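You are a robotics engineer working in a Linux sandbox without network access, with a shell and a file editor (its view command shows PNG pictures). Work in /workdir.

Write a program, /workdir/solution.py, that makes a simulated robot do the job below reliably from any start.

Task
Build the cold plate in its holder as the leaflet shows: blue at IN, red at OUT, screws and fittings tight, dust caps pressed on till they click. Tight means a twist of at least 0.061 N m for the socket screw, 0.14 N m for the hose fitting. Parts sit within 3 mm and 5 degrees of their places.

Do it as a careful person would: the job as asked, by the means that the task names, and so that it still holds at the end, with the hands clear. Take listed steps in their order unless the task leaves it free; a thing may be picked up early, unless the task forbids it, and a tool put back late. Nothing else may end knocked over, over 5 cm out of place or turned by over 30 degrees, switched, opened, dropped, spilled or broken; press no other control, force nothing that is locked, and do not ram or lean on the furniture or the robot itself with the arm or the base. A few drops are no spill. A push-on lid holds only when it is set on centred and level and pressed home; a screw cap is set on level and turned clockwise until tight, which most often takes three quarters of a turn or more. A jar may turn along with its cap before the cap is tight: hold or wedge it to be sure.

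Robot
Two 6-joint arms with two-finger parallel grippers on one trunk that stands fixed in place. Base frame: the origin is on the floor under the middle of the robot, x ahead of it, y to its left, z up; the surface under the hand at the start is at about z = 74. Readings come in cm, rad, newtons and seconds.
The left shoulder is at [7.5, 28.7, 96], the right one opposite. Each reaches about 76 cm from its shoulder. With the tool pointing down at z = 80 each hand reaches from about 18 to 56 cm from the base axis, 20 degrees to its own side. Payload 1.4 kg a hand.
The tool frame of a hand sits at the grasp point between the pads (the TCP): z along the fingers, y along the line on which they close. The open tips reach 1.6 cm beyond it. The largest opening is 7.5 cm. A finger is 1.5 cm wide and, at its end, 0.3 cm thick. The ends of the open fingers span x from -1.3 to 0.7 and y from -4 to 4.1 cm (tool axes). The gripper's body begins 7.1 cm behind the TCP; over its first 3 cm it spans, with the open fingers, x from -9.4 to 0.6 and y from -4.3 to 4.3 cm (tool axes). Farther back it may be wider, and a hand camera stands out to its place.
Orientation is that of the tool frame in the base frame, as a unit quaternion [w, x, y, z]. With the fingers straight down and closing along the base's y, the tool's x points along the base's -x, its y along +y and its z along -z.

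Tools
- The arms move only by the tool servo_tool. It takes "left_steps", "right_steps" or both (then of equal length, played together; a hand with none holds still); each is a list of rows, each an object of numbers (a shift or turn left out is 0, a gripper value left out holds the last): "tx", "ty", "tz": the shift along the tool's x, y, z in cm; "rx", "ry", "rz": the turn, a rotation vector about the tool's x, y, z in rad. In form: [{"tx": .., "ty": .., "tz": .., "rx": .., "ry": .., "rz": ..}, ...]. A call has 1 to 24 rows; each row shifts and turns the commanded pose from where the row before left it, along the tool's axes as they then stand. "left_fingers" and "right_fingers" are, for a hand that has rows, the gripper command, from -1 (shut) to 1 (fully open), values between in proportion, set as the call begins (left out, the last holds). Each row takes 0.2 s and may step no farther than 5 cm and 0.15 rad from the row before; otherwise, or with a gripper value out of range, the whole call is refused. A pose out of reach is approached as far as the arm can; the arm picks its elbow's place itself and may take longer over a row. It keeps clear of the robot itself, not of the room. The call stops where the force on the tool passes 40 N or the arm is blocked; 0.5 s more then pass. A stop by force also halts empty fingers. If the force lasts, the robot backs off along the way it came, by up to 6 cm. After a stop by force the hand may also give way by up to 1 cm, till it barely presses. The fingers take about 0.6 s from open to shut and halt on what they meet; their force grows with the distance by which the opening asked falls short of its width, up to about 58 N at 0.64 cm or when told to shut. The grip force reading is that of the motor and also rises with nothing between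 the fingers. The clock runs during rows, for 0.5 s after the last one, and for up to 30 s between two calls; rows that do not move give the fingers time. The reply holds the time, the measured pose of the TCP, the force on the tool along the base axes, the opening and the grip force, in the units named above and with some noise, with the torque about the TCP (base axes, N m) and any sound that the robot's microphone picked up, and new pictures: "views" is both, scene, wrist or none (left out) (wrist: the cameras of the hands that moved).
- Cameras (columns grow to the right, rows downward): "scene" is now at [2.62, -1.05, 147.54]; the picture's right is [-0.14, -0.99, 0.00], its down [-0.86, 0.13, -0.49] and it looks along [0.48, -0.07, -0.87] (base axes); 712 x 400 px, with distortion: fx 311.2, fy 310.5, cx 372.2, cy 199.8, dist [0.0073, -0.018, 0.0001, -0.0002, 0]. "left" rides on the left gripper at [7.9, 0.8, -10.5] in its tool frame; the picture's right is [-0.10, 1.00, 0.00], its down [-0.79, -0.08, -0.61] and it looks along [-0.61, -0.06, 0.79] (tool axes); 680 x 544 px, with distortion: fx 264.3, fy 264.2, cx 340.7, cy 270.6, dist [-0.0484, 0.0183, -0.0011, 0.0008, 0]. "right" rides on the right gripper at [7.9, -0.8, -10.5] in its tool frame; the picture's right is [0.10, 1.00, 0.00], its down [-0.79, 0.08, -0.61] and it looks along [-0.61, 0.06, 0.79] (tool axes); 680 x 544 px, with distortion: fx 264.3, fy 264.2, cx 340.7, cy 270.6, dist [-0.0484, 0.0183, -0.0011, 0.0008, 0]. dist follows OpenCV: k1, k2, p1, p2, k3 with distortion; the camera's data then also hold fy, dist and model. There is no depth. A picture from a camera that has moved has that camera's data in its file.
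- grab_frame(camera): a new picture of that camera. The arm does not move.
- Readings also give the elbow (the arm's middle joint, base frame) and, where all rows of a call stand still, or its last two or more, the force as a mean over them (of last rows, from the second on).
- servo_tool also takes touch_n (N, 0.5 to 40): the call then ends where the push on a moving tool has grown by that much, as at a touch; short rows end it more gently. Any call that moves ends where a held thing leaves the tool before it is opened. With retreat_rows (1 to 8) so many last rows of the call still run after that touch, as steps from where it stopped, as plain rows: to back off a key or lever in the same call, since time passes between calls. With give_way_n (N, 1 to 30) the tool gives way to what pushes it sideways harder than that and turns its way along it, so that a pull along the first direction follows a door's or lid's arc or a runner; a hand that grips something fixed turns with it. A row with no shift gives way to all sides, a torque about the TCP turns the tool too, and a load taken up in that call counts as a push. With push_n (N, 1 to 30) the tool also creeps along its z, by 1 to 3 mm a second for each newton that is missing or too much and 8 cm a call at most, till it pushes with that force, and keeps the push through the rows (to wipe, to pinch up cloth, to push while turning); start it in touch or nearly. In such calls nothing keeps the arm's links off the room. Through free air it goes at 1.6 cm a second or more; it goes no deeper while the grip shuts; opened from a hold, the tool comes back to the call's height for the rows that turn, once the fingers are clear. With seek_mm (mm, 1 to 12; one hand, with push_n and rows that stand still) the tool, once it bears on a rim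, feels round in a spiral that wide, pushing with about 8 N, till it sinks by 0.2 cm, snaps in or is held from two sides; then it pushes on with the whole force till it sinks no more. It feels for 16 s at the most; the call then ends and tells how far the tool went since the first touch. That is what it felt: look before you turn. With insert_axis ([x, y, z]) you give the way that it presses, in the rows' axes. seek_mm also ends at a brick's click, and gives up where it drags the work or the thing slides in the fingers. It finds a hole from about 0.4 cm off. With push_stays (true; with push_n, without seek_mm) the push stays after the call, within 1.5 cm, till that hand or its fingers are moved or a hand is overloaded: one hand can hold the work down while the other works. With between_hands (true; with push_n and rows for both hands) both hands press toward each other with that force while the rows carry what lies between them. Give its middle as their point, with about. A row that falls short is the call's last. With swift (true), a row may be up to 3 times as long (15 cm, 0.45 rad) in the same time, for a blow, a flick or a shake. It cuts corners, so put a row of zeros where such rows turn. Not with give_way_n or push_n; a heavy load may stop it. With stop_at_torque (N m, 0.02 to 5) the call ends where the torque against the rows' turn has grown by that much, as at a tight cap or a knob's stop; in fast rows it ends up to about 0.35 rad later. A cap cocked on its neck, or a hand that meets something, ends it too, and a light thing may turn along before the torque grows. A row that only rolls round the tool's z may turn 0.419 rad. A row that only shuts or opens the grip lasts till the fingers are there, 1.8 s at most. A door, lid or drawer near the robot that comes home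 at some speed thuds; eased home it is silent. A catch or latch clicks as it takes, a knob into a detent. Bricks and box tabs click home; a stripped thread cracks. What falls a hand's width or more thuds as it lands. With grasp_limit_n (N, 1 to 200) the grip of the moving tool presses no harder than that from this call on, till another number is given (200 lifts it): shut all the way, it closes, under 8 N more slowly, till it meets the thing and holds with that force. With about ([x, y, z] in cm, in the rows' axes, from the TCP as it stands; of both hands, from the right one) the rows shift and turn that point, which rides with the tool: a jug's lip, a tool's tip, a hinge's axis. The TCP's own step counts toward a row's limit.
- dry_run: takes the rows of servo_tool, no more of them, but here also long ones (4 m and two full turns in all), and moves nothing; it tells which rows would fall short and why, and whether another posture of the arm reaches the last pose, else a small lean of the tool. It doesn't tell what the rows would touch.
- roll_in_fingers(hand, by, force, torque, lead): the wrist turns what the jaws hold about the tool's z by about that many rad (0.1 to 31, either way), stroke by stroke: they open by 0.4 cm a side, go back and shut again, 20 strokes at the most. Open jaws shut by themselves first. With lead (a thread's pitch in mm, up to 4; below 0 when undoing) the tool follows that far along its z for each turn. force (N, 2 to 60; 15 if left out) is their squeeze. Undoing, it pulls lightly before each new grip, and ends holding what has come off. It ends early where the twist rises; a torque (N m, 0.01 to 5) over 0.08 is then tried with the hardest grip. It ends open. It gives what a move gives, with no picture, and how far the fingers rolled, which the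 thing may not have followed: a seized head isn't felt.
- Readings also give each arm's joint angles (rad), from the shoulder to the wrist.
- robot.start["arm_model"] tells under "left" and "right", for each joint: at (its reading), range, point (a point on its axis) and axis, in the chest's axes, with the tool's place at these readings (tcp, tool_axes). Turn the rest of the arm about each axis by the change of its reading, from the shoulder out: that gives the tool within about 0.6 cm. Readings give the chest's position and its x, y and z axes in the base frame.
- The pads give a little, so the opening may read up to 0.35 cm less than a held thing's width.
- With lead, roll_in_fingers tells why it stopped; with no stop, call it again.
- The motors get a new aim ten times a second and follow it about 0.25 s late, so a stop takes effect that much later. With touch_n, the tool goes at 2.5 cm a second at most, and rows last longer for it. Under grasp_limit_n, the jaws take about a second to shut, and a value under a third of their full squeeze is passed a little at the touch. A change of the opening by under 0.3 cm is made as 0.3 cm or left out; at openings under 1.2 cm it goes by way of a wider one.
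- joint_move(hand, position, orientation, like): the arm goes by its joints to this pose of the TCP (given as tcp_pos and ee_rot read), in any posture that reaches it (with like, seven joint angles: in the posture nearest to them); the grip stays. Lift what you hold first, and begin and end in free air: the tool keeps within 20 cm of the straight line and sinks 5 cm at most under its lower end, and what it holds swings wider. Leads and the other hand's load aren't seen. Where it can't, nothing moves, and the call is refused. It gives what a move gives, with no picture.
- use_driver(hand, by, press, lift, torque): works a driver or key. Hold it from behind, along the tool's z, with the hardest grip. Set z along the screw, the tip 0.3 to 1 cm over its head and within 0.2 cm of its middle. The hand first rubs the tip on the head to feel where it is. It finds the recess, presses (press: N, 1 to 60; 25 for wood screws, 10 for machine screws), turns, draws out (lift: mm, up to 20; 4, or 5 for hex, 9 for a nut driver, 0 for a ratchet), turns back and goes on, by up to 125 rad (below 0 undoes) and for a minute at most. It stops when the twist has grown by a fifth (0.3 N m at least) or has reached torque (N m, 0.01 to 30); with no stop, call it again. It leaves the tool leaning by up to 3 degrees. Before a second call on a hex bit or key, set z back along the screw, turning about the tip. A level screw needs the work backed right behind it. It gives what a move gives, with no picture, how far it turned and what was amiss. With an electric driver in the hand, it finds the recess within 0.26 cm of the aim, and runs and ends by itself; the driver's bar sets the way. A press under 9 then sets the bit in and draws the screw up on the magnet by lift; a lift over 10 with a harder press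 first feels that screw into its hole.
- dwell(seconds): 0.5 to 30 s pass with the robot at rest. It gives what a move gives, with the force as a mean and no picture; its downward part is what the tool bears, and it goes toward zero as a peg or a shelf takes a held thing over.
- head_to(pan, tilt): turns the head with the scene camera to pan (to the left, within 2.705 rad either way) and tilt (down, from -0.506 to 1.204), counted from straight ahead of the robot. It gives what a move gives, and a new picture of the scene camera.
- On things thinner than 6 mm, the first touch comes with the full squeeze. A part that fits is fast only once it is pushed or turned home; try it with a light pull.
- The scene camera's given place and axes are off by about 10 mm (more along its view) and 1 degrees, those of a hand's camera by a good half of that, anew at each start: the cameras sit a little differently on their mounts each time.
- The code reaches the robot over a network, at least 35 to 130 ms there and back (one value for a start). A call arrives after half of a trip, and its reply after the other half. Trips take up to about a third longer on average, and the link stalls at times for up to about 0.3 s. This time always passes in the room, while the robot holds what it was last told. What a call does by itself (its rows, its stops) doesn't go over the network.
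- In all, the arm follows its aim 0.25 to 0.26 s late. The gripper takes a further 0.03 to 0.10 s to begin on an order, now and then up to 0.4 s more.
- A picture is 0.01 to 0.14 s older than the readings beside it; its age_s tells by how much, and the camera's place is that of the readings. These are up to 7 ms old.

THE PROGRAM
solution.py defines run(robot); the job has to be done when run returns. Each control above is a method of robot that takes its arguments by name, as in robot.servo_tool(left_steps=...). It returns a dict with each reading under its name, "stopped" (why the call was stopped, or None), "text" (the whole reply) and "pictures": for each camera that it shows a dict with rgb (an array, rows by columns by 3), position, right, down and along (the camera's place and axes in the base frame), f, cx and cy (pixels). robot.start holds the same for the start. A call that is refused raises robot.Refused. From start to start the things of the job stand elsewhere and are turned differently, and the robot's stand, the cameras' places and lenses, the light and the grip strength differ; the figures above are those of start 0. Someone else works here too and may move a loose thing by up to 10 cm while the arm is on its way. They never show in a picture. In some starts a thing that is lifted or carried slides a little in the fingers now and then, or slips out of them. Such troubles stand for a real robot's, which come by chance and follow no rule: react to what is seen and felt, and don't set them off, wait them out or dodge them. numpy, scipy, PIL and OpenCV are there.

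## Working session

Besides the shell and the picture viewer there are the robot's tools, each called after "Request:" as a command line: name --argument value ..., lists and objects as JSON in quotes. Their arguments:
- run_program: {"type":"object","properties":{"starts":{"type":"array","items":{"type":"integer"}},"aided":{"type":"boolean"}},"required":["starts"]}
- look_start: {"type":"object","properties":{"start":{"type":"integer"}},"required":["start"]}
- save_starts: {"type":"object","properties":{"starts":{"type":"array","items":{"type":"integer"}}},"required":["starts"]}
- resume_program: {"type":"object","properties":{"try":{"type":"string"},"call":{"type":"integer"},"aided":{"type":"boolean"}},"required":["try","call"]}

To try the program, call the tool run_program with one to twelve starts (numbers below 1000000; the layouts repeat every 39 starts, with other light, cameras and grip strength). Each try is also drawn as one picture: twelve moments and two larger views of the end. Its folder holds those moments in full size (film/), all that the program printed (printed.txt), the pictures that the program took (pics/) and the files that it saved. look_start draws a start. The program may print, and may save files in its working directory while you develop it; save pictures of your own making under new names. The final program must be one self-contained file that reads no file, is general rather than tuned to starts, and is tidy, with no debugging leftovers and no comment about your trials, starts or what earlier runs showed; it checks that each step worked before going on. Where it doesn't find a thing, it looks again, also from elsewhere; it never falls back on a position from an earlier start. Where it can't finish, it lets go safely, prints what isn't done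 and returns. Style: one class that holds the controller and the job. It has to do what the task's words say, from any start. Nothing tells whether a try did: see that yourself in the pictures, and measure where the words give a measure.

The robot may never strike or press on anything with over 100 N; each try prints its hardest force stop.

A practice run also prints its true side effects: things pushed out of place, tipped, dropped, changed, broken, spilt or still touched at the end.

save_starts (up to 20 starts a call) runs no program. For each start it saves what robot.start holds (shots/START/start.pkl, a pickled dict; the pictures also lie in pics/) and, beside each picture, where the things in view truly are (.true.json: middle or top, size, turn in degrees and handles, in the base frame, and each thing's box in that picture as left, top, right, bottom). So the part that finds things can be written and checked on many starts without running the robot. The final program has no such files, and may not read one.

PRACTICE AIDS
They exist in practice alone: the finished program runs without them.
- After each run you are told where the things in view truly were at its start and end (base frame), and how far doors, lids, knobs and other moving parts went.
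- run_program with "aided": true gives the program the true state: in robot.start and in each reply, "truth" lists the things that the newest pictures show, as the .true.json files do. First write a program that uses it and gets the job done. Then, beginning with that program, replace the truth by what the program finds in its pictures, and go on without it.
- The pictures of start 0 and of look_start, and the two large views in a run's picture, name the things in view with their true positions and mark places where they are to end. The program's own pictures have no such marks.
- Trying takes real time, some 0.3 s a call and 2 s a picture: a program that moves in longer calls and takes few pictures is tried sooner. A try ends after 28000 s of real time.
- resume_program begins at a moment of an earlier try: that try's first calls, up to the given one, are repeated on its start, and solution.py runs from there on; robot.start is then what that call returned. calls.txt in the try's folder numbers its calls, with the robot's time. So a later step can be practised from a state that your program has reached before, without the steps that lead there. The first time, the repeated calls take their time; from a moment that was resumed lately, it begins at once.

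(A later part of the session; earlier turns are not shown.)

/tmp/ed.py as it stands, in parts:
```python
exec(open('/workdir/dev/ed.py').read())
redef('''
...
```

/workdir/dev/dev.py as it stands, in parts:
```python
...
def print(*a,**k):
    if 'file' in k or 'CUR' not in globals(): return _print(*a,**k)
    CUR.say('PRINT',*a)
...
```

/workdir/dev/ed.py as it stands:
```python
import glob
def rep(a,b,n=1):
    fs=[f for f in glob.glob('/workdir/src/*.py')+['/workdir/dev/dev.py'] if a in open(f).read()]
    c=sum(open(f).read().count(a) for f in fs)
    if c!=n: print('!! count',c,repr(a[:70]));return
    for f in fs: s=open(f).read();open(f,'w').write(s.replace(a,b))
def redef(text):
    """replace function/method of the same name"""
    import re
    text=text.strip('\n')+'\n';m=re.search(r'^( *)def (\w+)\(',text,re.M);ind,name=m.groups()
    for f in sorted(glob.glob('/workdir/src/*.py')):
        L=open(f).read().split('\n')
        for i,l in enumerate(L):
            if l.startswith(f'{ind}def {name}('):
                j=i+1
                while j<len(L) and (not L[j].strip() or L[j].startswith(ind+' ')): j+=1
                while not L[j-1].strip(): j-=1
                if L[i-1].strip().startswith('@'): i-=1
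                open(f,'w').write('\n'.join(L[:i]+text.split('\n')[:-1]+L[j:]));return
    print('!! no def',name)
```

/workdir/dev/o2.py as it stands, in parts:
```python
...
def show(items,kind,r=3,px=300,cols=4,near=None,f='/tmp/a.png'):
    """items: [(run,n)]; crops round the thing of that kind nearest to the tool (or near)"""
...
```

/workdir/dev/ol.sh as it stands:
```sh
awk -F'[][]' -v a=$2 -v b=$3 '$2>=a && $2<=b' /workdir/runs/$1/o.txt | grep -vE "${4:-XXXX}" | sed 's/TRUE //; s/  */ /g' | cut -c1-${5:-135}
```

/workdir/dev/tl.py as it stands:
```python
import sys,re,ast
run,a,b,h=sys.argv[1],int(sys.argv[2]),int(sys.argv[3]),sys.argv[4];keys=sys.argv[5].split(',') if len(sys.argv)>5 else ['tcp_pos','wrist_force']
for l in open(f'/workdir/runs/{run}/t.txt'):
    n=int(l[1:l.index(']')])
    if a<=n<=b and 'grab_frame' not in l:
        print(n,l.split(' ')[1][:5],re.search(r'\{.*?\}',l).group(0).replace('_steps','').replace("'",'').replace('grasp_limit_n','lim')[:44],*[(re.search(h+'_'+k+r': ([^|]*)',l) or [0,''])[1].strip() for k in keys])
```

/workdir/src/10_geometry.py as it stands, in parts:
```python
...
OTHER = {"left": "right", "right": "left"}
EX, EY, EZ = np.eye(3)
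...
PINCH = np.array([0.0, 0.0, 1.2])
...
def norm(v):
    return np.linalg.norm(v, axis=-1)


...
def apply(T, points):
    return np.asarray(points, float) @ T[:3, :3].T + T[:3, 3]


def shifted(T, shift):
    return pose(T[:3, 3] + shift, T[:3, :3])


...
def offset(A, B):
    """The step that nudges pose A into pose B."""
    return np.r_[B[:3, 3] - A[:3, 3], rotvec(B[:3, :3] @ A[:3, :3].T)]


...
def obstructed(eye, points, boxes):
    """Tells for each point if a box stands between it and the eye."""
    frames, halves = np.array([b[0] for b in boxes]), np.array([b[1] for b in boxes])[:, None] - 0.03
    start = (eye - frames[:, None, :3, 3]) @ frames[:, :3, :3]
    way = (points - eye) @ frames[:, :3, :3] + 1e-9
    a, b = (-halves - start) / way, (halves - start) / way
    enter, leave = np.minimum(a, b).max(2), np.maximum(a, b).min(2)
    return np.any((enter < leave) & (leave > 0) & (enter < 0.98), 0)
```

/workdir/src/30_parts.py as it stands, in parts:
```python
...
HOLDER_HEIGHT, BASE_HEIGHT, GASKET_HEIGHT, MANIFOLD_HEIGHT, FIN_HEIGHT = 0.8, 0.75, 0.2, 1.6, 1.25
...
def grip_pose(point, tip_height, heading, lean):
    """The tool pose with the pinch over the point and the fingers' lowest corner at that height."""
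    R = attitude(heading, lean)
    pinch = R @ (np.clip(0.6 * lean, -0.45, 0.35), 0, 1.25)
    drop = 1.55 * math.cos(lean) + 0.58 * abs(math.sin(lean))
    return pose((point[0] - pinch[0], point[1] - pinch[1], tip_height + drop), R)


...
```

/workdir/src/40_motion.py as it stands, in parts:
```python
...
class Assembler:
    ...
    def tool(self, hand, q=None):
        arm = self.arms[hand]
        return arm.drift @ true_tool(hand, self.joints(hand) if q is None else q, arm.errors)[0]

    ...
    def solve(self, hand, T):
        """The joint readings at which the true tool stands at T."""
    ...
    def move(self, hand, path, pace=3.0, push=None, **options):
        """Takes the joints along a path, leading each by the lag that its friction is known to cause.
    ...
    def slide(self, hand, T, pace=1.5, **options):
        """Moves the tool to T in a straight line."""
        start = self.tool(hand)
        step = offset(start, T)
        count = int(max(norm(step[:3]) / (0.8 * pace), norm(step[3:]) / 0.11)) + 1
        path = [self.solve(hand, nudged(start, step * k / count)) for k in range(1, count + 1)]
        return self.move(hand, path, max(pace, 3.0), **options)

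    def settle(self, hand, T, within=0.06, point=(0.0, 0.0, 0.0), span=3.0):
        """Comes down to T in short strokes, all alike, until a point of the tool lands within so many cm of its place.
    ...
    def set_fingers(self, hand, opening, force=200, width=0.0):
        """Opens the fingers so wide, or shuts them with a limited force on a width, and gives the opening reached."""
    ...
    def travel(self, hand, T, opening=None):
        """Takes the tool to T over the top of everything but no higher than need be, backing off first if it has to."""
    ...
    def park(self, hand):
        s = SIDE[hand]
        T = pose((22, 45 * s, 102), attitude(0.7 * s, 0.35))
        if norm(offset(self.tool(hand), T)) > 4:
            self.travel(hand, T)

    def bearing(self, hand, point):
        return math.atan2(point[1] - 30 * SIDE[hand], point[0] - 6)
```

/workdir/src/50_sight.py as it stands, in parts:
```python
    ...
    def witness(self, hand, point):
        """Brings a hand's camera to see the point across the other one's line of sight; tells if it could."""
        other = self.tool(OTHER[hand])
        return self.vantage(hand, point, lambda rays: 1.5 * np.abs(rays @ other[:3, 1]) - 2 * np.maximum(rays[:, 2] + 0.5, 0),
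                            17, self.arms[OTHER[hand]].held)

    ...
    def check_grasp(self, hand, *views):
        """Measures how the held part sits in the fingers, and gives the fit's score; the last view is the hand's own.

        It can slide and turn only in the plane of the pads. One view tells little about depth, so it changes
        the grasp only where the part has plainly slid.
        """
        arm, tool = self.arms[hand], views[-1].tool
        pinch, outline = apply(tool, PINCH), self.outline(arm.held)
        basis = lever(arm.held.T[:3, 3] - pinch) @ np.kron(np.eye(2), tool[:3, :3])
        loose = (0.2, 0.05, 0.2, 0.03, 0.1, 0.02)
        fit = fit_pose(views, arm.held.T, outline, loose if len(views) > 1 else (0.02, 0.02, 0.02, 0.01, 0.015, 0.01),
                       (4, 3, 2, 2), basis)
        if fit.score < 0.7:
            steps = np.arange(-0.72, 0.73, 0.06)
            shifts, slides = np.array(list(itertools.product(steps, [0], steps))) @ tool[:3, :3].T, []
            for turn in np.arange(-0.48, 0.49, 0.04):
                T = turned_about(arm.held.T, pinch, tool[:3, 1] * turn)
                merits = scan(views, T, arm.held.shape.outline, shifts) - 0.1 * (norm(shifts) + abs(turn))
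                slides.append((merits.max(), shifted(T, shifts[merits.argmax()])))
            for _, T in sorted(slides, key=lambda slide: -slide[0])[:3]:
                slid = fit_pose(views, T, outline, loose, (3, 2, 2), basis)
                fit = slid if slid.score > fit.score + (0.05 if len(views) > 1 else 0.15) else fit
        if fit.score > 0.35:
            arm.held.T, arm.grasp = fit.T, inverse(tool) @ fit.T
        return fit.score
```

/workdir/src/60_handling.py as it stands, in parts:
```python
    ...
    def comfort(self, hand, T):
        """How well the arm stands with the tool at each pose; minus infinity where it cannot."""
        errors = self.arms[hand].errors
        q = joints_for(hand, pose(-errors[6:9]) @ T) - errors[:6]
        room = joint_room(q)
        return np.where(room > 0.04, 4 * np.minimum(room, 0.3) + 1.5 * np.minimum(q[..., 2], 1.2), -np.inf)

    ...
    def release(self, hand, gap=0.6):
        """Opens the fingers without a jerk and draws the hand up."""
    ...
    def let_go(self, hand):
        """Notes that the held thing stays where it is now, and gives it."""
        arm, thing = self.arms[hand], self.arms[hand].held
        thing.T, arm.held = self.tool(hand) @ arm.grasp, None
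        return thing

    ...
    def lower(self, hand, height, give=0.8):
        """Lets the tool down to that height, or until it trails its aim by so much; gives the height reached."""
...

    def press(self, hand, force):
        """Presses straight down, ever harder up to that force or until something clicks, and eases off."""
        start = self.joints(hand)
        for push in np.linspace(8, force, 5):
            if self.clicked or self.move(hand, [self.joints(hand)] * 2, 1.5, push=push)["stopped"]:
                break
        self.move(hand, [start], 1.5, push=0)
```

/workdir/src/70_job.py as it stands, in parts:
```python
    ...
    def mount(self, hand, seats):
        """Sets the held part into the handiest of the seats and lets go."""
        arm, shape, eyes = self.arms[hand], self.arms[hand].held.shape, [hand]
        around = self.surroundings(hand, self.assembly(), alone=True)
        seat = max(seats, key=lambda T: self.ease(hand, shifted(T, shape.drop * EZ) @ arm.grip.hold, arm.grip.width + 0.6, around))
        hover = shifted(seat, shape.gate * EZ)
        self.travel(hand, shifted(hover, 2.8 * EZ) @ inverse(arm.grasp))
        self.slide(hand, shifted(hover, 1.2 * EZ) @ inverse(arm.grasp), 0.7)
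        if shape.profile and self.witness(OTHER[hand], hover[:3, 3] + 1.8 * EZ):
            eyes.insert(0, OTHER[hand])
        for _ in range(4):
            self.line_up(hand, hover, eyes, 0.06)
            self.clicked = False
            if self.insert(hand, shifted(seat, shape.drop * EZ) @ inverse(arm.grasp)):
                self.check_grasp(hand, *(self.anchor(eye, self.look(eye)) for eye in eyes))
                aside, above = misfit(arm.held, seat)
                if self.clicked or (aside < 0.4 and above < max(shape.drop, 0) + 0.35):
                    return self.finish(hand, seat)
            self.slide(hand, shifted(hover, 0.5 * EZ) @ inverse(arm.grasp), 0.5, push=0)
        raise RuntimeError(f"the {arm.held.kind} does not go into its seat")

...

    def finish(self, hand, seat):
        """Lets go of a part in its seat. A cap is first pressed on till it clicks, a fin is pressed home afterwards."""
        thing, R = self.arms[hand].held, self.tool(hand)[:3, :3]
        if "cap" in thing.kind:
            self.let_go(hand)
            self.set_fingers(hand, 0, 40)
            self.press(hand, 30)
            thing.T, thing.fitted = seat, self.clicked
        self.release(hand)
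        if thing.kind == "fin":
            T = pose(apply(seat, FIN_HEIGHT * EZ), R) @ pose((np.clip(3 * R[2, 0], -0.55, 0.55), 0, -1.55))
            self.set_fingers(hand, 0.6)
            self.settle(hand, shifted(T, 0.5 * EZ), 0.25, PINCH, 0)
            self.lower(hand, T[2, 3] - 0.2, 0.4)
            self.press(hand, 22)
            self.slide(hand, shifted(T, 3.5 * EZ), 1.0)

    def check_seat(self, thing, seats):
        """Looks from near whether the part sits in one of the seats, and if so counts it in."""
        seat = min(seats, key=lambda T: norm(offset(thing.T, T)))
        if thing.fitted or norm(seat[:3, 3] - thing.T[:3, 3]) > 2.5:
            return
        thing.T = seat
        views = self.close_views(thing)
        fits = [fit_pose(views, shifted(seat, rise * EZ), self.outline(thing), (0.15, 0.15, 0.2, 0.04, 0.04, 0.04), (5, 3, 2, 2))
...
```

```bash
cd /workdir && cat > /tmp/q.py <<'E'
import glob,re
for d in sorted(glob.glob('/workdir/runs/040_start*')+glob.glob('/workdir/runs/039_start*')):
    L=open(d+'/o.txt').read().split('\n')
    for i,l in enumerate(L):
        if 'circle 0.15 8' in l:
            zs=[re.search(r'z(\S+)',x).group(1)[2:] for x in L[i-3:i+1] if 'circle' in x]
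            lo=[x for x in L[i-5:i-2] if 'lower' in x]
            pre=[x for x in L[i-7:i-3] if ' grasp' in x][-1:]
            nx=L[i+1]
            f=lambda x:re.sub(r'\s+',' ',x[x.index('TRUE')+5:]) if 'TRUE' in x else x[:30]
            print(d[-8:].replace('start',''),l.split()[0],f(pre[0]).split(' z')[0] if pre else '',lo[0].split()[2] if lo else '',' '.join(zs),'|',nx.split()[2],f(nx))
E
python /tmp/q.py
```

```text
_42 [175] d[-0.55 -1.5 2.22] y90.0 t1  .48 .47 .45 .31 | 0.15 [176] circle 0.15 14 z75.18 [-
_42 [221] d[-0.09 0.08 -0.67] y89.0 t0  .68 .72 .55 .31 | 0.15 [222] circle 0.15 14 z75.17 [2
_55 [176] d[-0.31 -0.36 0.51] y90.0 t1  .47 .42 .39 .26 | 0.15 [177] circle 0.15 14 z75.06 [-
_55 [211] d[ 0.65 -0.76 0.5 ] y90.0 t0  .56 .57 .50 .34 | 0.15 [212] circle 0.15 14 z75.15 [1
_55 [243] d[ 0.6 -0.08 -0.41] y-90.0 t0  .53 .54 .44 .25 | 0.15 [244] circle 0.15 14 z75.07 [1
106 [165] d[-1.28 0.38 0.56] y-90.0 t0 0.08 .43 .46 .34 .14 | 0.9 d[-0.82 0.55 0.35] y-90.0 t1 z[75.4, 76.7]
106 [233] d[ 0.74 0.53 -0.66] y-90.0 t1 0.27 .67 .71 .69 .49 | 0.87 d[ 0.52 0.58 -0.41] y-90.0 t2 z[75.5, 76.9]
115 [238] d[-0.67 -1.63 2.23] y90.0 t7 -0.08 .27 .30 .28 .09 | 0.97 d[-1.47 -2.14 3.2 ] y90.0 t6 z[75.3, 76.9]
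115 [279] d[-0.97 -0.11 0.08] y90.0 t0 0.08 .48 .51 .45 .19 | 0.93 d[-0.97 0.24 0.76] y90.0 t3 z[75.3, 76.7]
_78 [178] d[ 0.06 -0.45 0.29] y90.0 t1 0.12 .48 .49 .39 .21 | 0.72 d[-0.17 0.28 0.51] y90.0 t1 z[75.3, 76.7]
_78 [233] d[0.07 0.24 0.36] y-90.0 t0 0.13 .51 .49 .42 .23 | 0.87 d[-0.11 0.06 0.81] y-91.0 t0 z[75.3, 76.6]
_80 [166] d[0.44 0.99 1.18] y-90.0 t0 0.21 .60 .40 .36 .26 | 0.92 d[0.22 7.08 0.37] y-90.0 t0 z[75.3, 76.6]
_80 [214] d[ 0.29 -1.16 -1.38] y-90.0 t0 0.17 .49 .50 .48 .39 | 0.76 d[ 0.03 0.85 -4.23] y-90.0 t0 z[75.3, 76.7]
_80 [255] d[-0.15 -2.99 -3.73] y-90.0 t1 0.48 .80 .83 .76 .63 | 0.88 d[ 0.11 -1.62 -1.98] y-90.0 t6 z[75.3, 76.9]
_80 [322] d[-0.87 -0.11 -0.59] y-90.0 t1 0.19 .56 .52 .49 .34 | 0.75 d[-0.24 2.47 -3.08] y-90.0 t0 z[75.3, 76.6]
_80 [386] d[-0.18 0.25 0.17] y-90.0 t0 0.15 .50 .48 .42 .28 | 0.76 d[-0.38 4.96 -1.77] y-90.0 t0 z[75.3, 76.6]
_80 [424] d[-0.77 0.52 -0.19] y-90.0 t0 0.09 .46 .41 .36 .26 | 0.9 d[ 0.1 7.69 -0.12] y-90.0 t0 z[75.3, 76.6]
_80 [470] d[-0.38 -0.2 -0.11] y-90.0 t0 0.22 .59 .56 .45 .34 | 0.76 d[-0.38 1.12 -4.97] y-90.0 t0 z[75.3, 76.6]
_80 [512] d[ 0.01 0.49 -0.33] y-90.0 t1 0.17 .52 .48 .46 .39 | 0.77 d[-0.51 2.81 -3.38] y-90.0 t0 z[75.4, 76.7]
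_80 [607] d[-0.36 -0.66 -1.63] y-90.0 t2 0.27 .65 .61 .57 .39 | 0.89 d[-0.3 0.28 -0.21] y-90.0 t6 z[75.3, 76.9]
_80 [657] d[-0.23 0.69 0.35] y-90.0 t2 0.08 .47 .47 .44 .36 | 0.7 d[-0.95 0.55 0.09] y-90.0 t1 z[75.4, 76.7]
_80 [709] d[-1.3 0.29 0.07] y-90.0 t1 0.03 .35 .34 .30 .18 | 0.91 d[-0.47 0.33 0.95] y-90.0 t1 z[75.3, 76.7]
_81 [187] d[-0.22 0.77 -0.59] y90.0 t1 0.11 .50 .50 .49 .38 | 0.66 d[0.11 0.17 0.13] y90.0 t0 z[75.4, 76.7]
_81 [231] d[ 0.51 -1.07 0.99] y90.0 t1 0.54 .94 .97 .97 .80 | 0.76 d[ 0.18 -0.28 0.24] y90.0 t1 z[75.9, 77.2]
_81 [254] d[ 0.53 -0.99 0.97] y90.0 t2 0.40 .83 .82 .81 .68 | 0.9 d[ 0.39 -0.23 -0.05] y90.0 t3 z[75.8, 77.3]
_81 [272] d[ 0.03 -0.4 -0.12] y90.0 t0 0.52 .93 .93 .90 .72 | 0.71 d[-0.38 -0.67 0. ] y90.0 t3 z[75.9, 77.4]
_81 [288] d[ 0.39 -0.07 -0.23] y90.0 t2 0.45 .89 .93 .90 .76 | Mishap: [289] PRINT Mishap: the fin do
_81 [329] d[-0.49 0.11 0.36] y91.0 t0 0.58 .97 .96 .98 .82 | 0.78 d[-0. -0.3 0.1] y90.0 t2 z[75.9, 77.3]
_81 [340] d[-0.23 -0.39 0.36] y91.0 t2 0.50 .90 .90 .89 .79 | 0.77 d[0.18 0.28 0.2 ] y90.0 t2 z[76.1, 77.5]
_81 [350] d[ 0.36 -0.13 0.53] y90.0 t3 0.46 .89 .88 .87 .80 | 0.78 d[ 0.47 0.31 -0.2 ] y90.0 t2 z[75.8, 77.3]
_81 [362] d[0.58 0.17 0.58] y91.0 t2 0.44 .86 .88 .87 .76 | Mishap: [363] PRINT Mishap: the fin do
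_81 [404] d[ 0.2 -0.67 0.99] y90.0 t5 0.43 .91 .91 .91 .81 | 0.74 d[ 0.53 -0.32 1.34] y90.0 t3 z[76.0, 77.5]
_81 [415] d[-0.01 -0.81 1.27] y90.0 t2 0.47 .88 .90 .90 .78 | 0.75 d[ 0.11 -0.5 0.74] y90.0 t2 z[76.0, 77.5]
_81 [433] d[ 0.72 -0.76 0.85] y90.0 t2 0.53 .94 .97 .94 .86 | 0.65 d[ 0.67 -1.07 1.47] y90.0 t0 z[76.0, 77.3]
_81 [530] d[-0.14 -0.44 1.19] y-90.0 t1 0.29 .64 .67 .65 .52 | 0.76 d[-0.24 -0.01 0.48] y-90.0 t0 z[75.7, 77.0]
_81 [583] d[0.04 0.76 0.6 ] y-90.0 t1 0.33 .74 .76 .73 .51 | 0.84 d[ 0.18 0.41 -0.06] y-90.0 t3 z[75.6, 77.0]
_81 [597] d[-0.16 -0.37 -0.45] y-90.0 t0 0.37 .82 .82 .80 .69 | 0.91 d[-0.06 -0.28 -0.2 ] y-90.0 t0 z[75.8, 77.1]
_81 [614] d[ 0.14 -0.61 0.09] y-90.0 t1 0.42 .85 .87 .82 .72 | 0.88 d[ 0.2 -0.16 -0.93] y-90.0 t0 z[75.8, 77.1]
_81 [627] d[ 0.25 -0.16 0.11] y-90.0 t0 0.39 .82 .81 .78 .70 | Mishap: [628] PRINT Mishap: the fin do
_81 [689] d[-0.32 1.37 1.76] y-90.0 t1 0.15 .55 .59 .59 .36 | 0.75 d[0.44 1.64 2.38] y-90.0 t3 z[75.5, 77.0]
_81 [739] d[-0.17 0.54 0.65] y-90.0 t0 0.29 .72 .72 .72 .56 | 0.71 d[-0.08 0.26 0.44] y-90.0 t1 z[75.6, 77.0]
_81 [752] d[-0.28 0.54 1.03] y-90.0 t1 0.27 .66 .69 .70 .60 | 0.72 d[-0.18 0.34 0.52] y-90.0 t1 z[75.7, 77.1]
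_81 [770] d[0.31 0.67 0.08] y-90.0 t1 0.27 .70 .72 .70 .59 | 0.75 d[-0.03 0.58 0.43] y-90.0 t1 z[76.0, 77.4]
_81 [783] d[0.54 0.41 0.08] y-90.0 t1 0.14 .58 .61 .57 .48 | 0.78 d[-0.35 0.83 0.37] y-90.0 t1 z[75.7, 77.0]
_81 [830] d[0.2 0.37 0.65] y-90.0 t0 0.27 .66 .67 .65 .55 | 0.6 d[-0.41 0.89 0.65] y-90.0 t2 z[75.6, 77.0]
_81 [890] d[-0.06 0.5 0.56] y-90.0 t0 0.26 .68 .67 .65 .52 | 0.86 d[-0.25 0.13 -0.25] y-90.0 t1 z[75.6, 77.0]
_81 [910] d[0.23 0.11 0.12] y-90.0 t1 0.36 .77 .78 .79 .70 | 0.84 d[-0.02 0.41 0.06] y-90.0 t0 z[75.8, 77.1]
_81 [935] d[-0.24 -0.42 0.26] y-90.0 t1 0.40 .82 .81 .77 .67 | 0.86 d[0.35 0.44 0.08] y-90.0 t1 z[75.7, 77.1]
_81 [948] d[0.32 0.48 0.37] y-90.0 t1 0.37 .79 .80 .79 .67 | Mishap: [949] PRINT Mishap: the fin do
_81 [988] d[-0.52 0.97 0.94] y-90.0 t0 0.44 .75 .72 .68 .58 | 0.6 d[-0.6 0.95 0.68] y-90.0 t1 z[75.6, 77.0]
_81 [1043] d[0.08 0.49 0.44] y-89.0 t0 0.30 .74 .71 .69 .60 | 0.79 d[-0.33 0.54 0.33] y-90.0 t1 z[75.8, 77.2]
_81 [1058] d[0.03 1. 1.19] y-90.0 t0 0.33 .72 .74 .71 .58 | 0.72 d[-0.69 0.68 0.35] y-90.0 t1 z[75.7, 77.0]
_81 [1078] d[-0.29 1.09 0.21] y-90.0 t0 0.26 .72 .72 .71 .58 | 0.77 d[-0.32 1.16 1.27] y-90.0 t1 z[75.7, 77.0]
_81 [1092] d[-0.36 0.64 1.13] y-90.0 t0 0.29 .73 .73 .71 .56 | 0.76 d[-0.56 0.83 0.43] y-90.0 t1 z[75.7, 77.0]
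_81 [1149] d[-0.37 0.9 0.75] y-90.0 t0 0.29 .69 .74 .71 .56 | 0.79 d[-0.48 -0.35 -0.15] y-90.0 t1 z[75.6, 77.0]
_81 [1167] d[0.49 0.09 0.53] y-90.0 t0 0.33 .71 .73 .74 .67 | 0.87 d[ 0.32 0.05 -0.53] y-90.0 t1 z[75.9, 77.2]
_81 [1180] d[ 0.08 0.2 -0.07] y-90.0 t0 0.35 .79 .80 .78 .66 | 0.86 d[0.29 0.06 0.14] y-90.0 t1 z[75.8, 77.1]
_81 [1201] d[ 0.23 -0.15 -0.45] y-90.0 t0 0.36 .79 .81 .77 .71 | Mishap: [1202] PRINT Mishap: the fin d
_81 [1245] d[-0.64 0.84 0.5 ] y-90.0 t0 0.27 .69 .71 .69 .54 | 0.71 d[-0.64 1.11 0.57] y-90.0 t2 z[75.6, 77.0]
_81 [1261] d[-0.15 0.85 0.89] y-90.0 t0 0.21 .65 .66 .63 .53 | 0.74 d[-0.3 1.01 0.52] y-90.0 t1 z[75.6, 77.0]
_81 [1309] d[-0.06 -0.08 -0.17] y-90.0 t2 0.39 .80 .80 .78 .69 | 0.81 d[0.05 0.22 0.18] y-90.0 t1 z[76.1, 77.4]
_81 [1322] d[-0.16 -0.22 -0.33] y-90.0 t1 0.35 .79 .83 .78 .69 | 0.84 d[ 0.14 0.07 -0.46] y-90.0 t1 z[75.9, 77.2]
_81 [1345] d[ 0.15 -0.55 0.1 ] y-90.0 t1 0.39 .80 .82 .78 .72 | 0.87 d[-0.09 -0.03 0.1 ] y-90.0 t1 z[76.0, 77.4]
_86 [194] d[-0.97 -0.13 0.47] y-90.0 t2 0.09 .40 .42 .32 .08 | 0.92 d[-0.55 0.43 0.88] y-90.0 t1 z[75.3, 76.7]
_86 [243] d[ 0.18 -0.18 -0.14] y90.0 t0 0.26 .70 .58 .55 .23 | 0.66 d[ 0.76 -0.01 0.23] y90.0 t0 z[75.3, 76.6]
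_88 [193] d[-1.24 -0.05 0.76] y-90.0 t1 0.11 .47 .41 .37 .18 | 0.85 d[-1.17 -0.44 0.88] y-90.0 t0 z[75.3, 76.6]
_88 [253] d[ 2.89 -0.02 -2.08] y-90.0 t12 0.30 .72 .75 .72 .56 | 0.7 d[ 3. 0.87 -1.87] y-90.0 t10 z[75.3, 77.0]
_88 [274] d[ 2.02 0.62 -0.97] y-90.0 t8 0.28 .70 .73 .72 .57 | 0.69 d[ 2.41 1.13 -1.81] y-90.0 t10 z[75.3, 77.0]
_88 [295] d[ 0.95 0.11 -0.86] y-90.0 t8 0.28 .69 .72 .67 .55 | 0.62 d[ 1.89 0.87 -1.82] y-90.0 t9 z[75.3, 77.0]
_88 [310] d[ 0.77 0.24 -0.97] y-90.0 t8 0.31 .73 .74 .69 .58 | 0.69 d[ 1.92 0.57 -1.76] y-90.0 t10 z[75.3, 77.0]
_88 [363] d[ 1.52 0.99 -0.27] y-90.0 t1 0.30 .72 .70 .68 .56 | 0.76 d[1.8 0.74 0.18] y-90.0 t0 z[75.6, 76.9]
_88 [378] d[ 1.59 0.32 -0.22] y-90.0 t0 0.33 .69 .73 .70 .56 | 0.84 d[1.57 0.13 0.12] y-90.0 t1 z[75.6, 76.9]
_88 [399] d[ 1.11 0.82 -0.35] y-90.0 t0 0.35 .74 .74 .72 .57 | 0.83 d[ 1.35 0.82 -0.86] y-90.0 t1 z[75.6, 76.9]
_88 [445] d[ 1.18 0.24 -0.61] y-90.0 t0 0.32 .72 .78 .73 .62 | Mishap: [446] PRINT Mishap: the fin do
_88 [487] d[-0.43 -0.5 -0.43] y-91.0 t0 0.15 .58 .56 .48 .29 | 0.71 d[-0.32 -0.54 0.03] y-90.0 t0 z[75.3, 76.6]
_89 [217] d[-0.42 -1.18 1.59] y-90.0 t3 0.09 .40 .34 .29 .99 | 0.93 d[-0.62 -3.13 2.23] y-90.0 t6 z[75.3, 76.9]
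_89 [310] d[-1.5 0.13 1.31] y90.0 t1 0.09 .49 .48 .46 .38 | 0.97 d[-1.86 0.53 -3.32] y90.0 t1 z[75.5, 76.8]
_89 [343] d[-1.47 0.18 -3.41] y90.0 t15 0.56 .96 .98 .96 .85 | 0.58 d[-2.15 0.45 -1.9 ] y90.0 t14 z[75.3, 77.2]
_89 [356] d[-2.22 -0.57 -2.88] y90.0 t14 0.48 .91 .92 .88 .77 | 0.77 d[-1.49 -0.32 -1.97] y90.0 t14 z[75.3, 77.2]
_89 [371] d[-2.18 -0.64 -1.96] y90.0 t14 0.54 .93 .89 .92 .81 | Mishap: [372] PRINT Mishap: the fin do
_89 [407] d[ 4.07 0.43 -2.3 ] y90.0 t1 0.51 .82 .80 .78 .38 | 0.83 d[ 3.46 -0.34 -1.07] y90.0 t9 z[75.3, 77.0]
_89 [419] d[ 2.79 -0.35 -1.72] y90.0 t1 0.42 .81 .80 .79 .66 | 0.77 d[ 3.25 0.03 -1.18] y89.0 t1 z[75.7, 77.1]
_89 [431] d[ 2.7 0.47 -0.95] y90.0 t1 0.36 .81 .77 .78 .65 | 0.8 d[ 2.44 -0.25 -1.69] y90.0 t1 z[75.8, 77.1]
_89 [443] d[ 2.54 0.32 -1.18] y90.0 t1 0.42 .80 .79 .76 .65 | Mishap: [444] PRINT Mishap: the fin do
_89 [489] d[ 5.92 0.17 -2.28] y91.0 t5 0.44 .83 .84 .79 .51 | 0.83 d[ 6.48 -0.45 -2.91] y90.0 t9 z[75.3, 77.0]
_89 [602] d[ 2.38 -0.13 -0.39] y90.0 t0 0.34 .77 .71 .69 .59 | 0.87 d[ 1.1 0.54 -0.51] y90.0 t1 z[75.6, 77.0]
_89 [614] d[ 1.57 -0.04 -0.77] y90.0 t0 0.31 .66 .71 .69 .53 | 0.72 d[ 1.28 -0.14 -0.29] y90.0 t2 z[75.5, 76.9]
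_89 [681] d[ 2.4 0.61 -1.22] y89.0 t0 0.39 .75 .74 .73 .53 | 0.81 d[ 1.38 0.6 -0.61] y90.0 t3 z[75.5, 76.9]
_89 [704] d[ 1.92 -0.05 -0.86] y90.0 t1 0.32 .65 .72 .70 .52 | 0.82 d[0.37 0.5 0.24] y90.0 t4 z[75.4, 76.9]
```

```bash
cd /workdir && bash dev/ol.sh 040_start88 215 260 'settle|circle' 150; bash dev/ol.sh 040_start88 325 365 'settle|circle' 150
```

```text
[215] find True 0.92 (36.14,20.12,74.05|y151.4 t1.6@-175)
[218] find True 0.90 (36.14,20.14,74.01|y151.1 t1.6@-175)
[221] lower -0.11 1 calls
[224] take True w3.18
[227] grasp 0.81 1 -0.5 0.0 -4.0 -0.0 25.5 0.0 (54.21,4.21,77.53|y90.4 t25.5@0) d[-1.01 0.72 -5.98] y-90.0 t1 z[76.9, 78.2]
[234] grasp 0.64 1 -0.0 0.0 -0.0 -0.0 0.0 0.0 (54.27,4.30,76.07|y90.4 t0.0@-84) d[ 1. -0.11 -2.99] y-91.0 t21 z[75.3, 77.4]
[244] grasp 0.87 1 1.3 -0.0 -0.8 0.2 -0.0 -0.1 (54.11,4.26,75.86|y90.3 t0.6@139) d[ 2.64 0.23 -2.89] y-90.0 t15 z[75.3, 77.2]
[246] grasp 0.84 1 -0.0 -0.0 -0.0 0.0 0.1 -0.0 (54.18,4.28,75.78|y90.5 t0.3@15) d[ 2.89 -0.02 -2.08] y-90.0 t12 z[75.3, 77.1]
[249] lower 0.30 3 calls
[254] grasp 0.7 1 0.0 0.0 0.0 -0.0 -0.0 0.0 (54.39,4.19,75.66|y90.1 t1.4@160) d[ 3. 0.87 -1.87] y-90.0 t10 z[75.3, 77.0]
[254] misfit 0.20 0.41 1.8 -0.8 3.6 -0.5 -1.4 -0.3 d[ 3. 0.87 -1.87] y-90.0 t10 z[75.3, 77.0]
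[256] grasp 0.73 1 0.0 0.0 0.0 -0.0 0.0 0.0 (54.17,4.25,75.68|y90.3 t0.4@117) d[ 2.01 0.33 -1.04] y-90.0 t8 z[75.3, 77.0]
[325] inspect fin True 0.86 s0.0 (35.94,20.13,74.01|y150.7 t1.8@-121) d[ 0.31 -1.56 -0.39] y-30.0 t0 z[74.0, 75.3]
[325] plan fin (35.94,20.13,74.01|y150.7 t1.8@-121) left way15 lean30 m6.56 f0.0 
[327] find True 0.90 (35.88,20.01,74.02|y150.4 t1.7@-121)
[330] find True 0.90 (35.89,20.02,74.00|y150.3 t1.6@-122)
[332] lower -0.11 1 calls
[335] take True w3.16
[338] grasp 0.73 1 0.0 -0.0 0.0 0.0 0.1 -0.0 (54.26,4.33,77.01|y90.3 t0.1@29) d[ 1.14 0.52 -0.35] y-90.0 t1 z[76.9, 78.3]
[346] grasp 0.73 1 -0.0 0.0 -0.1 0.0 0.3 0.0 (54.12,4.25,75.89|y90.3 t0.3@6) d[ 1.51 0.33 -0.15] y-90.0 t1 z[75.8, 77.2]
[356] grasp 0.82 1 -0.0 0.0 -0.1 0.0 0.3 0.0 (54.22,4.29,75.80|y90.3 t0.4@-19) d[ 1.52 0.99 -0.27] y-90.0 t1 z[75.7, 77.1]
[359] lower 0.30 3 calls
[364] grasp 0.76 1 -0.0 0.0 -0.0 0.0 0.2 0.0 (54.50,4.01,75.66|y89.9 t0.4@163) d[1.8 0.74 0.18] y-90.0 t0 z[75.6, 76.9]
[364] misfit 0.40 0.37 2.9 -2.6 3.6 -0.1 -0.4 -0.4 d[1.8 0.74 0.18] y-90.0 t0 z[75.6, 76.9]
```

```bash
cd /workdir && cat > /tmp/q.py <<'E'
exec(open('/workdir/dev/o2.py').read())
show([('040_start88',n) for n in (227,338,356,364)]+[('040_start89',n) for n in (397,404,420,599) if os.path.exists(f'runs/040_start89/v/{n}.pkl')]+[('040_start80',n) for n in (158,167)],'fin',3.2,380,4)
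E
python /tmp/q.py
```

```text
(no output)
```

View /tmp/a.png

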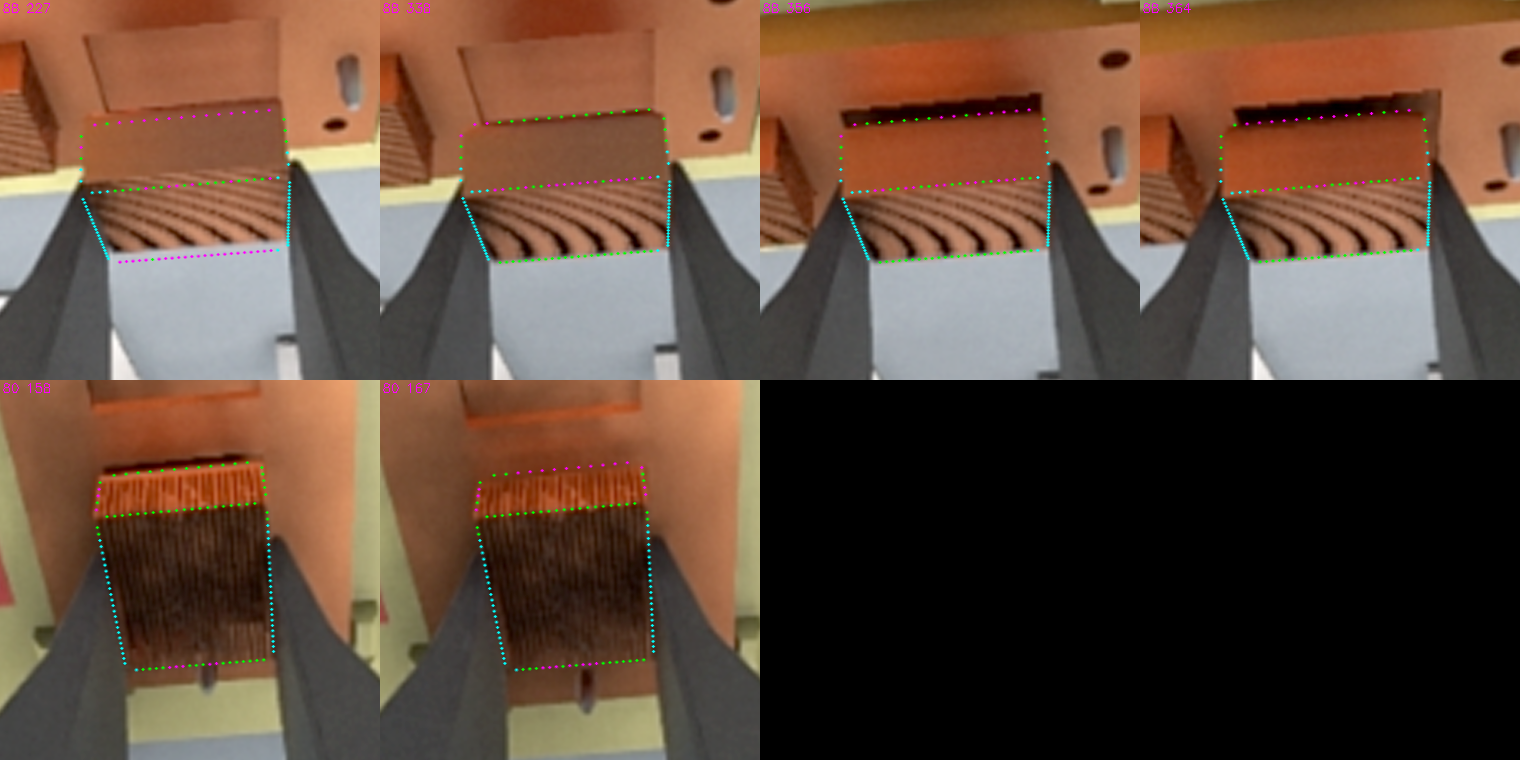

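```bash
cd /workdir && cat > dev/mf.py <<'E'
# misfit stats: python dev/mf.py NNN
import glob,re,sys,collections
R=collections.defaultdict(list)
for d in sorted(glob.glob(f'/workdir/runs/{sys.argv[1]}_start*')):
    L=open(d+'/o.txt').read().split('\n');k=None
    for i,l in enumerate(L):
        if '] plan' in l:k=re.search(r'plan (.*?) \(',l).group(1).split()[-1]
        if '] misfit' in l:
            w=l.split();R[k,'seat' if 'SEATED' in L[i+1] else 'held'].append(f'{float(w[2])*10:.1f}/{float(w[3])*10:.1f}')
for k in sorted(R):
    if len(sys.argv)<3 or k[0] not in sys.argv[2]: print(*k,' '.join(R[k]))
E
python dev/mf.py 040 fin; python dev/tl.py 040_start80 715 726 left; python dev/tl.py 040_start115 243 251 left
```

```text
base held 0.4/1.2 0.7/0.7 0.9/0.6 0.3/1.6 0.5/1.3 0.5/0.7 0.5/0.3 0.6/0.5
base seat 0.8/0.4 0.5/0.4 0.4/0.3 0.1/1.1 0.4/0.6 0.5/2.4 0.4/0.6 0.3/0.5
cap held 0.2/5.4
fitting held 0.3/0.5 0.1/0.2 0.2/0.3
fitting seat 0.4/0.0 0.3/0.1 0.9/1.4
gasket held 0.9/5.6 0.8/6.7 0.9/4.6 0.9/6.4 0.5/7.1 0.4/7.0
gasket seat 1.3/7.1 0.7/-0.5 0.9/-0.6 0.6/0.2 0.9/0.4 1.0/0.1 1.8/0.4
manifold held 0.3/2.2 0.6/0.4 0.8/1.8 0.2/0.9 0.8/0.6 0.2/2.0
manifold seat 0.4/2.2 0.6/0.1 0.6/0.8 1.0/3.2 0.7/0.7 0.7/2.8
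screw held 0.9/12.2 0.4/12.3 0.8/10.0 0.5/10.8 0.5/12.4 0.8/11.0 1.0/11.1 0.8/11.6 0.3/12.4 1.0/11.5 0.8/11.4 1.6/6.7 0.9/11.1 0.4/12.7 0.3/12.1 0.3/12.3 1.8/11.6 1.1/11.1
screw seat 0.2/-0.1 0.2/-0.5 0.6/-0.5 0.1/-0.7 0.4/-0.6 0.3/-0.5 0.1/-0.2 0.1/-0.1 0.3/-0.4 0.4/-0.7 0.2/-0.4 0.3/-0.5 0.2/-0.7 0.5/-0.3 0.2/-0.4 0.4/-1.1 0.2/-0.5 0.4/-0.8
715 servo {left: 4} [42.97, 10.4, 77.85] [0.4, -0.2, 2.0]
716 servo {left: 3} [43.0, 10.35, 77.28] [-0.6, -0.5, 2.3]
717 servo {left: 2} [43.18, 10.24, 77.24] [0.0, 0.8, 1.4]
718 servo {left: 2} [43.33, 10.13, 77.24] [-0.2, 1.3, 2.8]
719 servo {left: 3} [43.68, 9.74, 77.13] [1.2, 0.5, 6.5]
720 servo {left: 2} [44.23, 9.09, 76.96] [0.0, -0.7, 8.7]
721 servo {left: 3} [44.67, 8.76, 76.59] [-3.2, 1.3, 14.0]
722 servo {left: 3} [44.79, 8.66, 76.29] [-3.3, 3.4, 16.7]
723 servo {left: 3} [45.26, 8.17, 76.79] [-0.1, 0.6, 1.8]
724 servo {left: 3} [44.14, 10.14, 77.25] [0.2, 0.5, 0.0]
725 servo {left: 5} [42.74, 11.52, 79.48] [2.4, -0.4, -1.9]
726 servo {left: 15, left_fingers: 1.0} [43.03, 7.03, 81.86] [-4.9, 3.2, 0.3]
243 servo {left: 2, left_fingers: -0.84, lim: 200} [53.56, 1.89, 80.98] [1.5, -1.2, -1.1]
244 servo {left: 5} [53.21, 2.0, 78.81] [0.3, 0.1, 0.8]
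245 servo {left: 3} [53.15, 1.86, 78.28] [0.4, 0.5, 0.8]
246 servo {left: 3} [53.31, 1.83, 78.21] [-1.6, 0.6, 2.2]
247 servo {left: 2} [53.48, 1.75, 78.19] [-1.0, 0.9, 3.0]
248 servo {left: 4} [54.28, 1.64, 77.94] [-4.5, 2.4, 8.5]
249 servo {left: 3} [55.2, 1.57, 77.64] [1.2, -0.5, -0.9]
250 servo {left: 2} [54.13, 1.7, 79.07] [3.1, 0.2, -2.0]
251 servo {left: 4} [53.14, 2.38, 81.83] [1.5, -0.2, -0.9]
```

```bash
cd /workdir && grep -h STOPPED runs/040_start80/o.txt runs/040_start115/o.txt | head -2; cat > /tmp/q.py <<'E'
import glob,re,ast,numpy as np
np.set_printoptions(precision=1,suppress=True,linewidth=200)
for d in sorted(glob.glob('/workdir/runs/040_start*')):
    T={int(l[1:l.index(']')]):l for l in open(d+'/t.txt')};c=0
    for l in open(d+'/o.txt'):
        if '] plan' in l: pl=re.search(r'(left|right) way\S+ lean\S+',l)
        if '] press' in l and c<2:
            c+=1;n=int(l[1:l.index(']')]);k=int(l.split()[2]);h=pl.group(1)
            g=lambda i,key:np.array(ast.literal_eval(re.search(h+'_'+key+r': ([^|]*)',T[i]).group(1).strip()))
            print(d[-3:],n,pl.group(0).split()[-1],*[(g(i,'tcp_pos')-g(n-k,'tcp_pos'))*10 for i in range(n-k+1,n+1,2)],'F',g(n-1,'wrist_force'),'end',(g(n,'tcp_pos')-g(n-k,'tcp_pos'))*10)
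E
python /tmp/q.py
```

```text
[723] STOPPED stopped in row 3 (left hand): the arm was blocked (hand on something outside); the commanded pose is now the measured one
[249] STOPPED stopped in row 3 (left hand): the force on the tool passed its limit at 40 N (the readings are from after the stop); the commanded pose is now the measured one
106 181 lean28 [-0.8 -0.6 -3. ] [-2.  -1.5 -5.6] [ -4.8  -1.4 -10.6] F [-4.   1.7 27.3] end [2.2 1.8 6.4]
106 247 lean22 [-0.9 -0.5 -2.1] [-1.8 -1.4 -4.8] [-3.2 -2.  -7.7] F [-2.6  1.6 25.2] end [3.  1.4 5.7]
115 250 lean48 [ 8.  -1.1 -2.5] [ 6.5 -0.5  8.8] F [ 1.2 -0.5 -0.9] end [ 6.5 -0.5  8.8]
115 294 lean28 [-0.9  0.1 -1.8] [-1.9  0.9 -3.7] [-4.9  1.3 -7.1] F [-2.2  0.8 25.7] end [ 2.4 -0.1  4.1]
t78 193 lean33 [-1.  -0.6 -1.6] [-2.6 -1.1 -4.2] [-4.6 -0.7 -6.9] F [-4.9  3.2 24.9] end [1.7 0.6 4.8]
t78 249 lean25 [-1.  -0.2 -1.1] [-1.7  0.  -2.9] [-2.9  0.  -4.6] F [-3.8  1.6 26.2] end [0.  3.5 0.5]
t80 622 lean5 [-0.3 -0.5 -0.2] [-0.7 -0.4 -0.7] [-1.4 -0.2 -0.9] F [ 0.3  1.2 22.6] end [1.5 1.6 0.9]
t80 672 lean7 [-0.5  0.  -1.5] [-1.5 -0.1 -2.5] [-2.4 -0.2 -3.1] F [-0.1  1.3 23.8] end [0.4 2.1 0.1]
t81 201 lean5 [-1.  -0.6 -1.9] [-1.  -0.5 -3.8] [-1.2 -0.9 -5.3] F [ 1.3  1.2 22.7] end [ 1.3 -1.6  0.2]
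t81 544 lean5 [-0.5  0.  -1.1] [-1.2  0.3 -2.7] [-2.3  0.6 -4.1] F [ 1.5 -0.3 21.9] end [ 4.2 -0.4  3.6]
t86 210 lean25 [-1.1 -0.6 -2.3] [-2.4 -1.7 -4.9] [-4.2 -2.1 -7.5] F [-5.   1.4 25.2] end [1.7 1.2 3.9]
t86 258 lean19 [-1.  -0.3 -2.3] [-1.9 -1.3 -4.8] [-4.2 -1.2 -8.1] F [-1.8  1.2 25.1] end [2.3 2.4 6.4]
t88 208 lean42 [-1.1 -0.7 -1.8] [-2.3 -1.5 -4.6] [ 18.1 -17.1 -17.3] F [-3.2  3.1 20.5] end [7.3 3.  1.5]
t88 502 lean30 [-0.3  0.6 -1.5] [-1.1  1.1 -3.3] [-2.9  1.7 -5.7] F [-1.7  1.5 25.2] end [2.3 2.3 1.6]
t89 232 lean45 [ 8.2 -1.  -2.2] [ 30.4   3.7 -24. ] [ 30.6   4.1 -26.9] F [-6.6  7.3 26.7] end [11.1  0.   3.6]
t89 629 lean30 [-0.9  0.1 -1.2] [-1.7 -0.1 -2.8] [-3.4  1.6 -5.4] F [-6.1  2.4 26.9] end [2.4 2.1 2. ]
```

```bash
cd /workdir && cat > /tmp/e.py <<'E'
exec(open('/workdir/dev/ed.py').read())
rep("(leave > 0) & (enter < 0.98), 0)","(leave > 0) & (enter < 1 - 0.12 / norm(way)), 0)")
rep("        if fit.score < 0.7:\n            steps","        if fit.score < (0.7 if len(views) > 1 else 0.45):\n            steps")
rep("if shape.profile and self.witness(OTHER[hand], hover[:3, 3] + 1.8 * EZ):","if self.witness(OTHER[hand], apply(hover, 0.6 * shape.height * EZ)):")
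rep("if self.clicked or (aside < 0.4 and above < max(shape.drop, 0) + 0.35):","if self.clicked or max(aside, above - max(shape.drop, 0) - 0.08) < shape.slack:")
redef('''
    def finish(self, hand, seat):
        """Lets go of a part in its seat. A cap is first pressed on till it clicks, a fin is pressed home afterwards."""
        thing = self.arms[hand].held
        if "cap" in thing.kind:
            self.let_go(hand)
            self.set_fingers(hand, 0, 40)
            self.press(hand, 30)
            thing.T, thing.fitted = seat, self.clicked
        self.release(hand)
        if thing.kind == "fin":
            self.press_home(hand, apply(seat, FIN_HEIGHT * EZ))

    def press_home(self, hand, point):
        """Presses on a point with the fingertips, the hand in line with the arm and as upright as it can be."""
        poses = [grip_pose(point, point[2], self.bearing(hand, point), lean) for lean in np.arange(0, 0.9, 0.05)]
        T = max(poses, key=lambda T: self.comfort(hand, T) - 10 * T[2, 2])
        self.park(OTHER[hand])
        self.travel(hand, shifted(T, 2 * EZ), 0.6)
        self.settle(hand, shifted(T, 0.5 * EZ), 0.25, PINCH, 0)
        self.lower(hand, T[2, 3] - 0.2, 0.4)
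        self.press(hand, 22)
        self.slide(hand, shifted(T, 3.5 * EZ), 1.0)
''')
redef('''
    def press(self, hand, force):
        """Presses straight down, ever harder up to that force unless something clicks or slides, and eases off."""
        start = self.tool(hand)
        for push in np.linspace(6, force, 5):
            gone = offset(start, self.tool(hand))
            if self.clicked or norm(gone[:2]) > 0.7:
                break
            if self.move(hand, [self.solve(hand, shifted(start, gone[2] * EZ))] * 2, 1.5, push=push)["stopped"]:
                break
        self.move(hand, [self.solve(hand, start)], 1.5, push=0)
''')
E
python /tmp/e.py; bash dev/ol.sh 040_start78 440 500 'settle|circle' 150; ls runs/040_start78/*.pkl
```

```text
[441] find True 0.54 (32.36,-20.25,74.17|y32.2 t86.7@32)
[444] lower 0.05 2 calls
[447] take True w0.27
[450] lower 0.05 1 calls
[458] inspect screw True 0.61 s0.6 (32.34,4.91,74.24|y62.9 t84.9@63) d[ 2.78 -1.1 -0.65] y153.0 t85 z[73.7, 74.9]
[458] plan screw (32.34,4.91,74.24|y62.9 t84.9@63) left way0 lean-21 m7.01 f0.0 
[460] find True 0.63 (32.28,4.95,74.24|y62.5 t84.9@63)
[463] find True 0.67 (32.26,4.93,74.23|y61.9 t84.9@62)
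[465] lower -0.03 1 calls
[468] take True w0.71
[471] witness True (44.39,-15.06,84.37|y156.6 t140.6@-23)
[473] grasp 0.67 2 -1.3 -0.3 1.5 0.2 -0.3 -0.2 (47.56,-8.08,78.93|y-92.4 t0.6@34) d[ 0.02 -0.14 -0.79] y-17.0 t2 z[78.9, 81.6]
[478] grasp 0.76 2 -0.1 -0.1 -0.1 0.1 -0.8 -0.1 (47.74,-7.78,77.67|y-92.0 t1.0@88) d[ 0.45 -0.3 -0.21] y-16.0 t1 z[77.6, 80.4]
[481] lower -0.12 3 calls
[483] grasp 0.57 2 0.6 -0.0 -0.1 0.0 0.2 -0.0 (47.65,-7.72,76.60|y-92.0 t0.6@66) d[ 0.22 -0.82 0.48] y-16.0 t1 z[76.6, 79.3]
[483] misfit 0.08 1.10 -0.7 0.3 11.0 -0.6 0.3 -0.0 d[ 0.22 -0.82 0.48] y-16.0 t1 z[76.6, 79.3]
[491] misfit 0.03 -0.05 -0.1 -0.2 -0.5 0.2 -0.1 -0.0 d[ 0.64 -0.1 0.96] y-16.0 t0 z[75.5, 78.2]
[491] SEATED screw True [0.62, 0.43, 0.41] d[ 0.52 -0.38 0.5 ] y-16.0 t0 z[75.5, 78.2]
[491] CHECKPOINT screw
[491] plan screw (35.91,10.67,74.23|y-2.7 t85.5@-3) NONE
[491] plan blue fitting (32.92,-6.66,74.95|y80.0 t90.6@-99) right way5 lean5 m7.32 f0.0 VIA (37.48,0.00,75.09|y-74.8 t90.0@-75)
[493] find True 0.79 (32.79,-6.52,74.92|y79.9 t90.6@-99)
[496] find True 0.77 (32.81,-6.39,74.89|y80.0 t90.6@-99)
[498] lower -0.03 1 calls
[500] STOPPED stopped in row 2 (right hand): the held thing left the tool; the commanded pose is now the measured one
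runs/040_start78/ck_115.pkl
runs/040_start78/ck_145.pkl
runs/040_start78/ck_199.pkl
runs/040_start78/ck_255.pkl
runs/040_start78/ck_305.pkl
runs/040_start78/ck_362.pkl
runs/040_start78/ck_394.pkl
runs/040_start78/ck_434.pkl
runs/040_start78/ck_491.pkl
```

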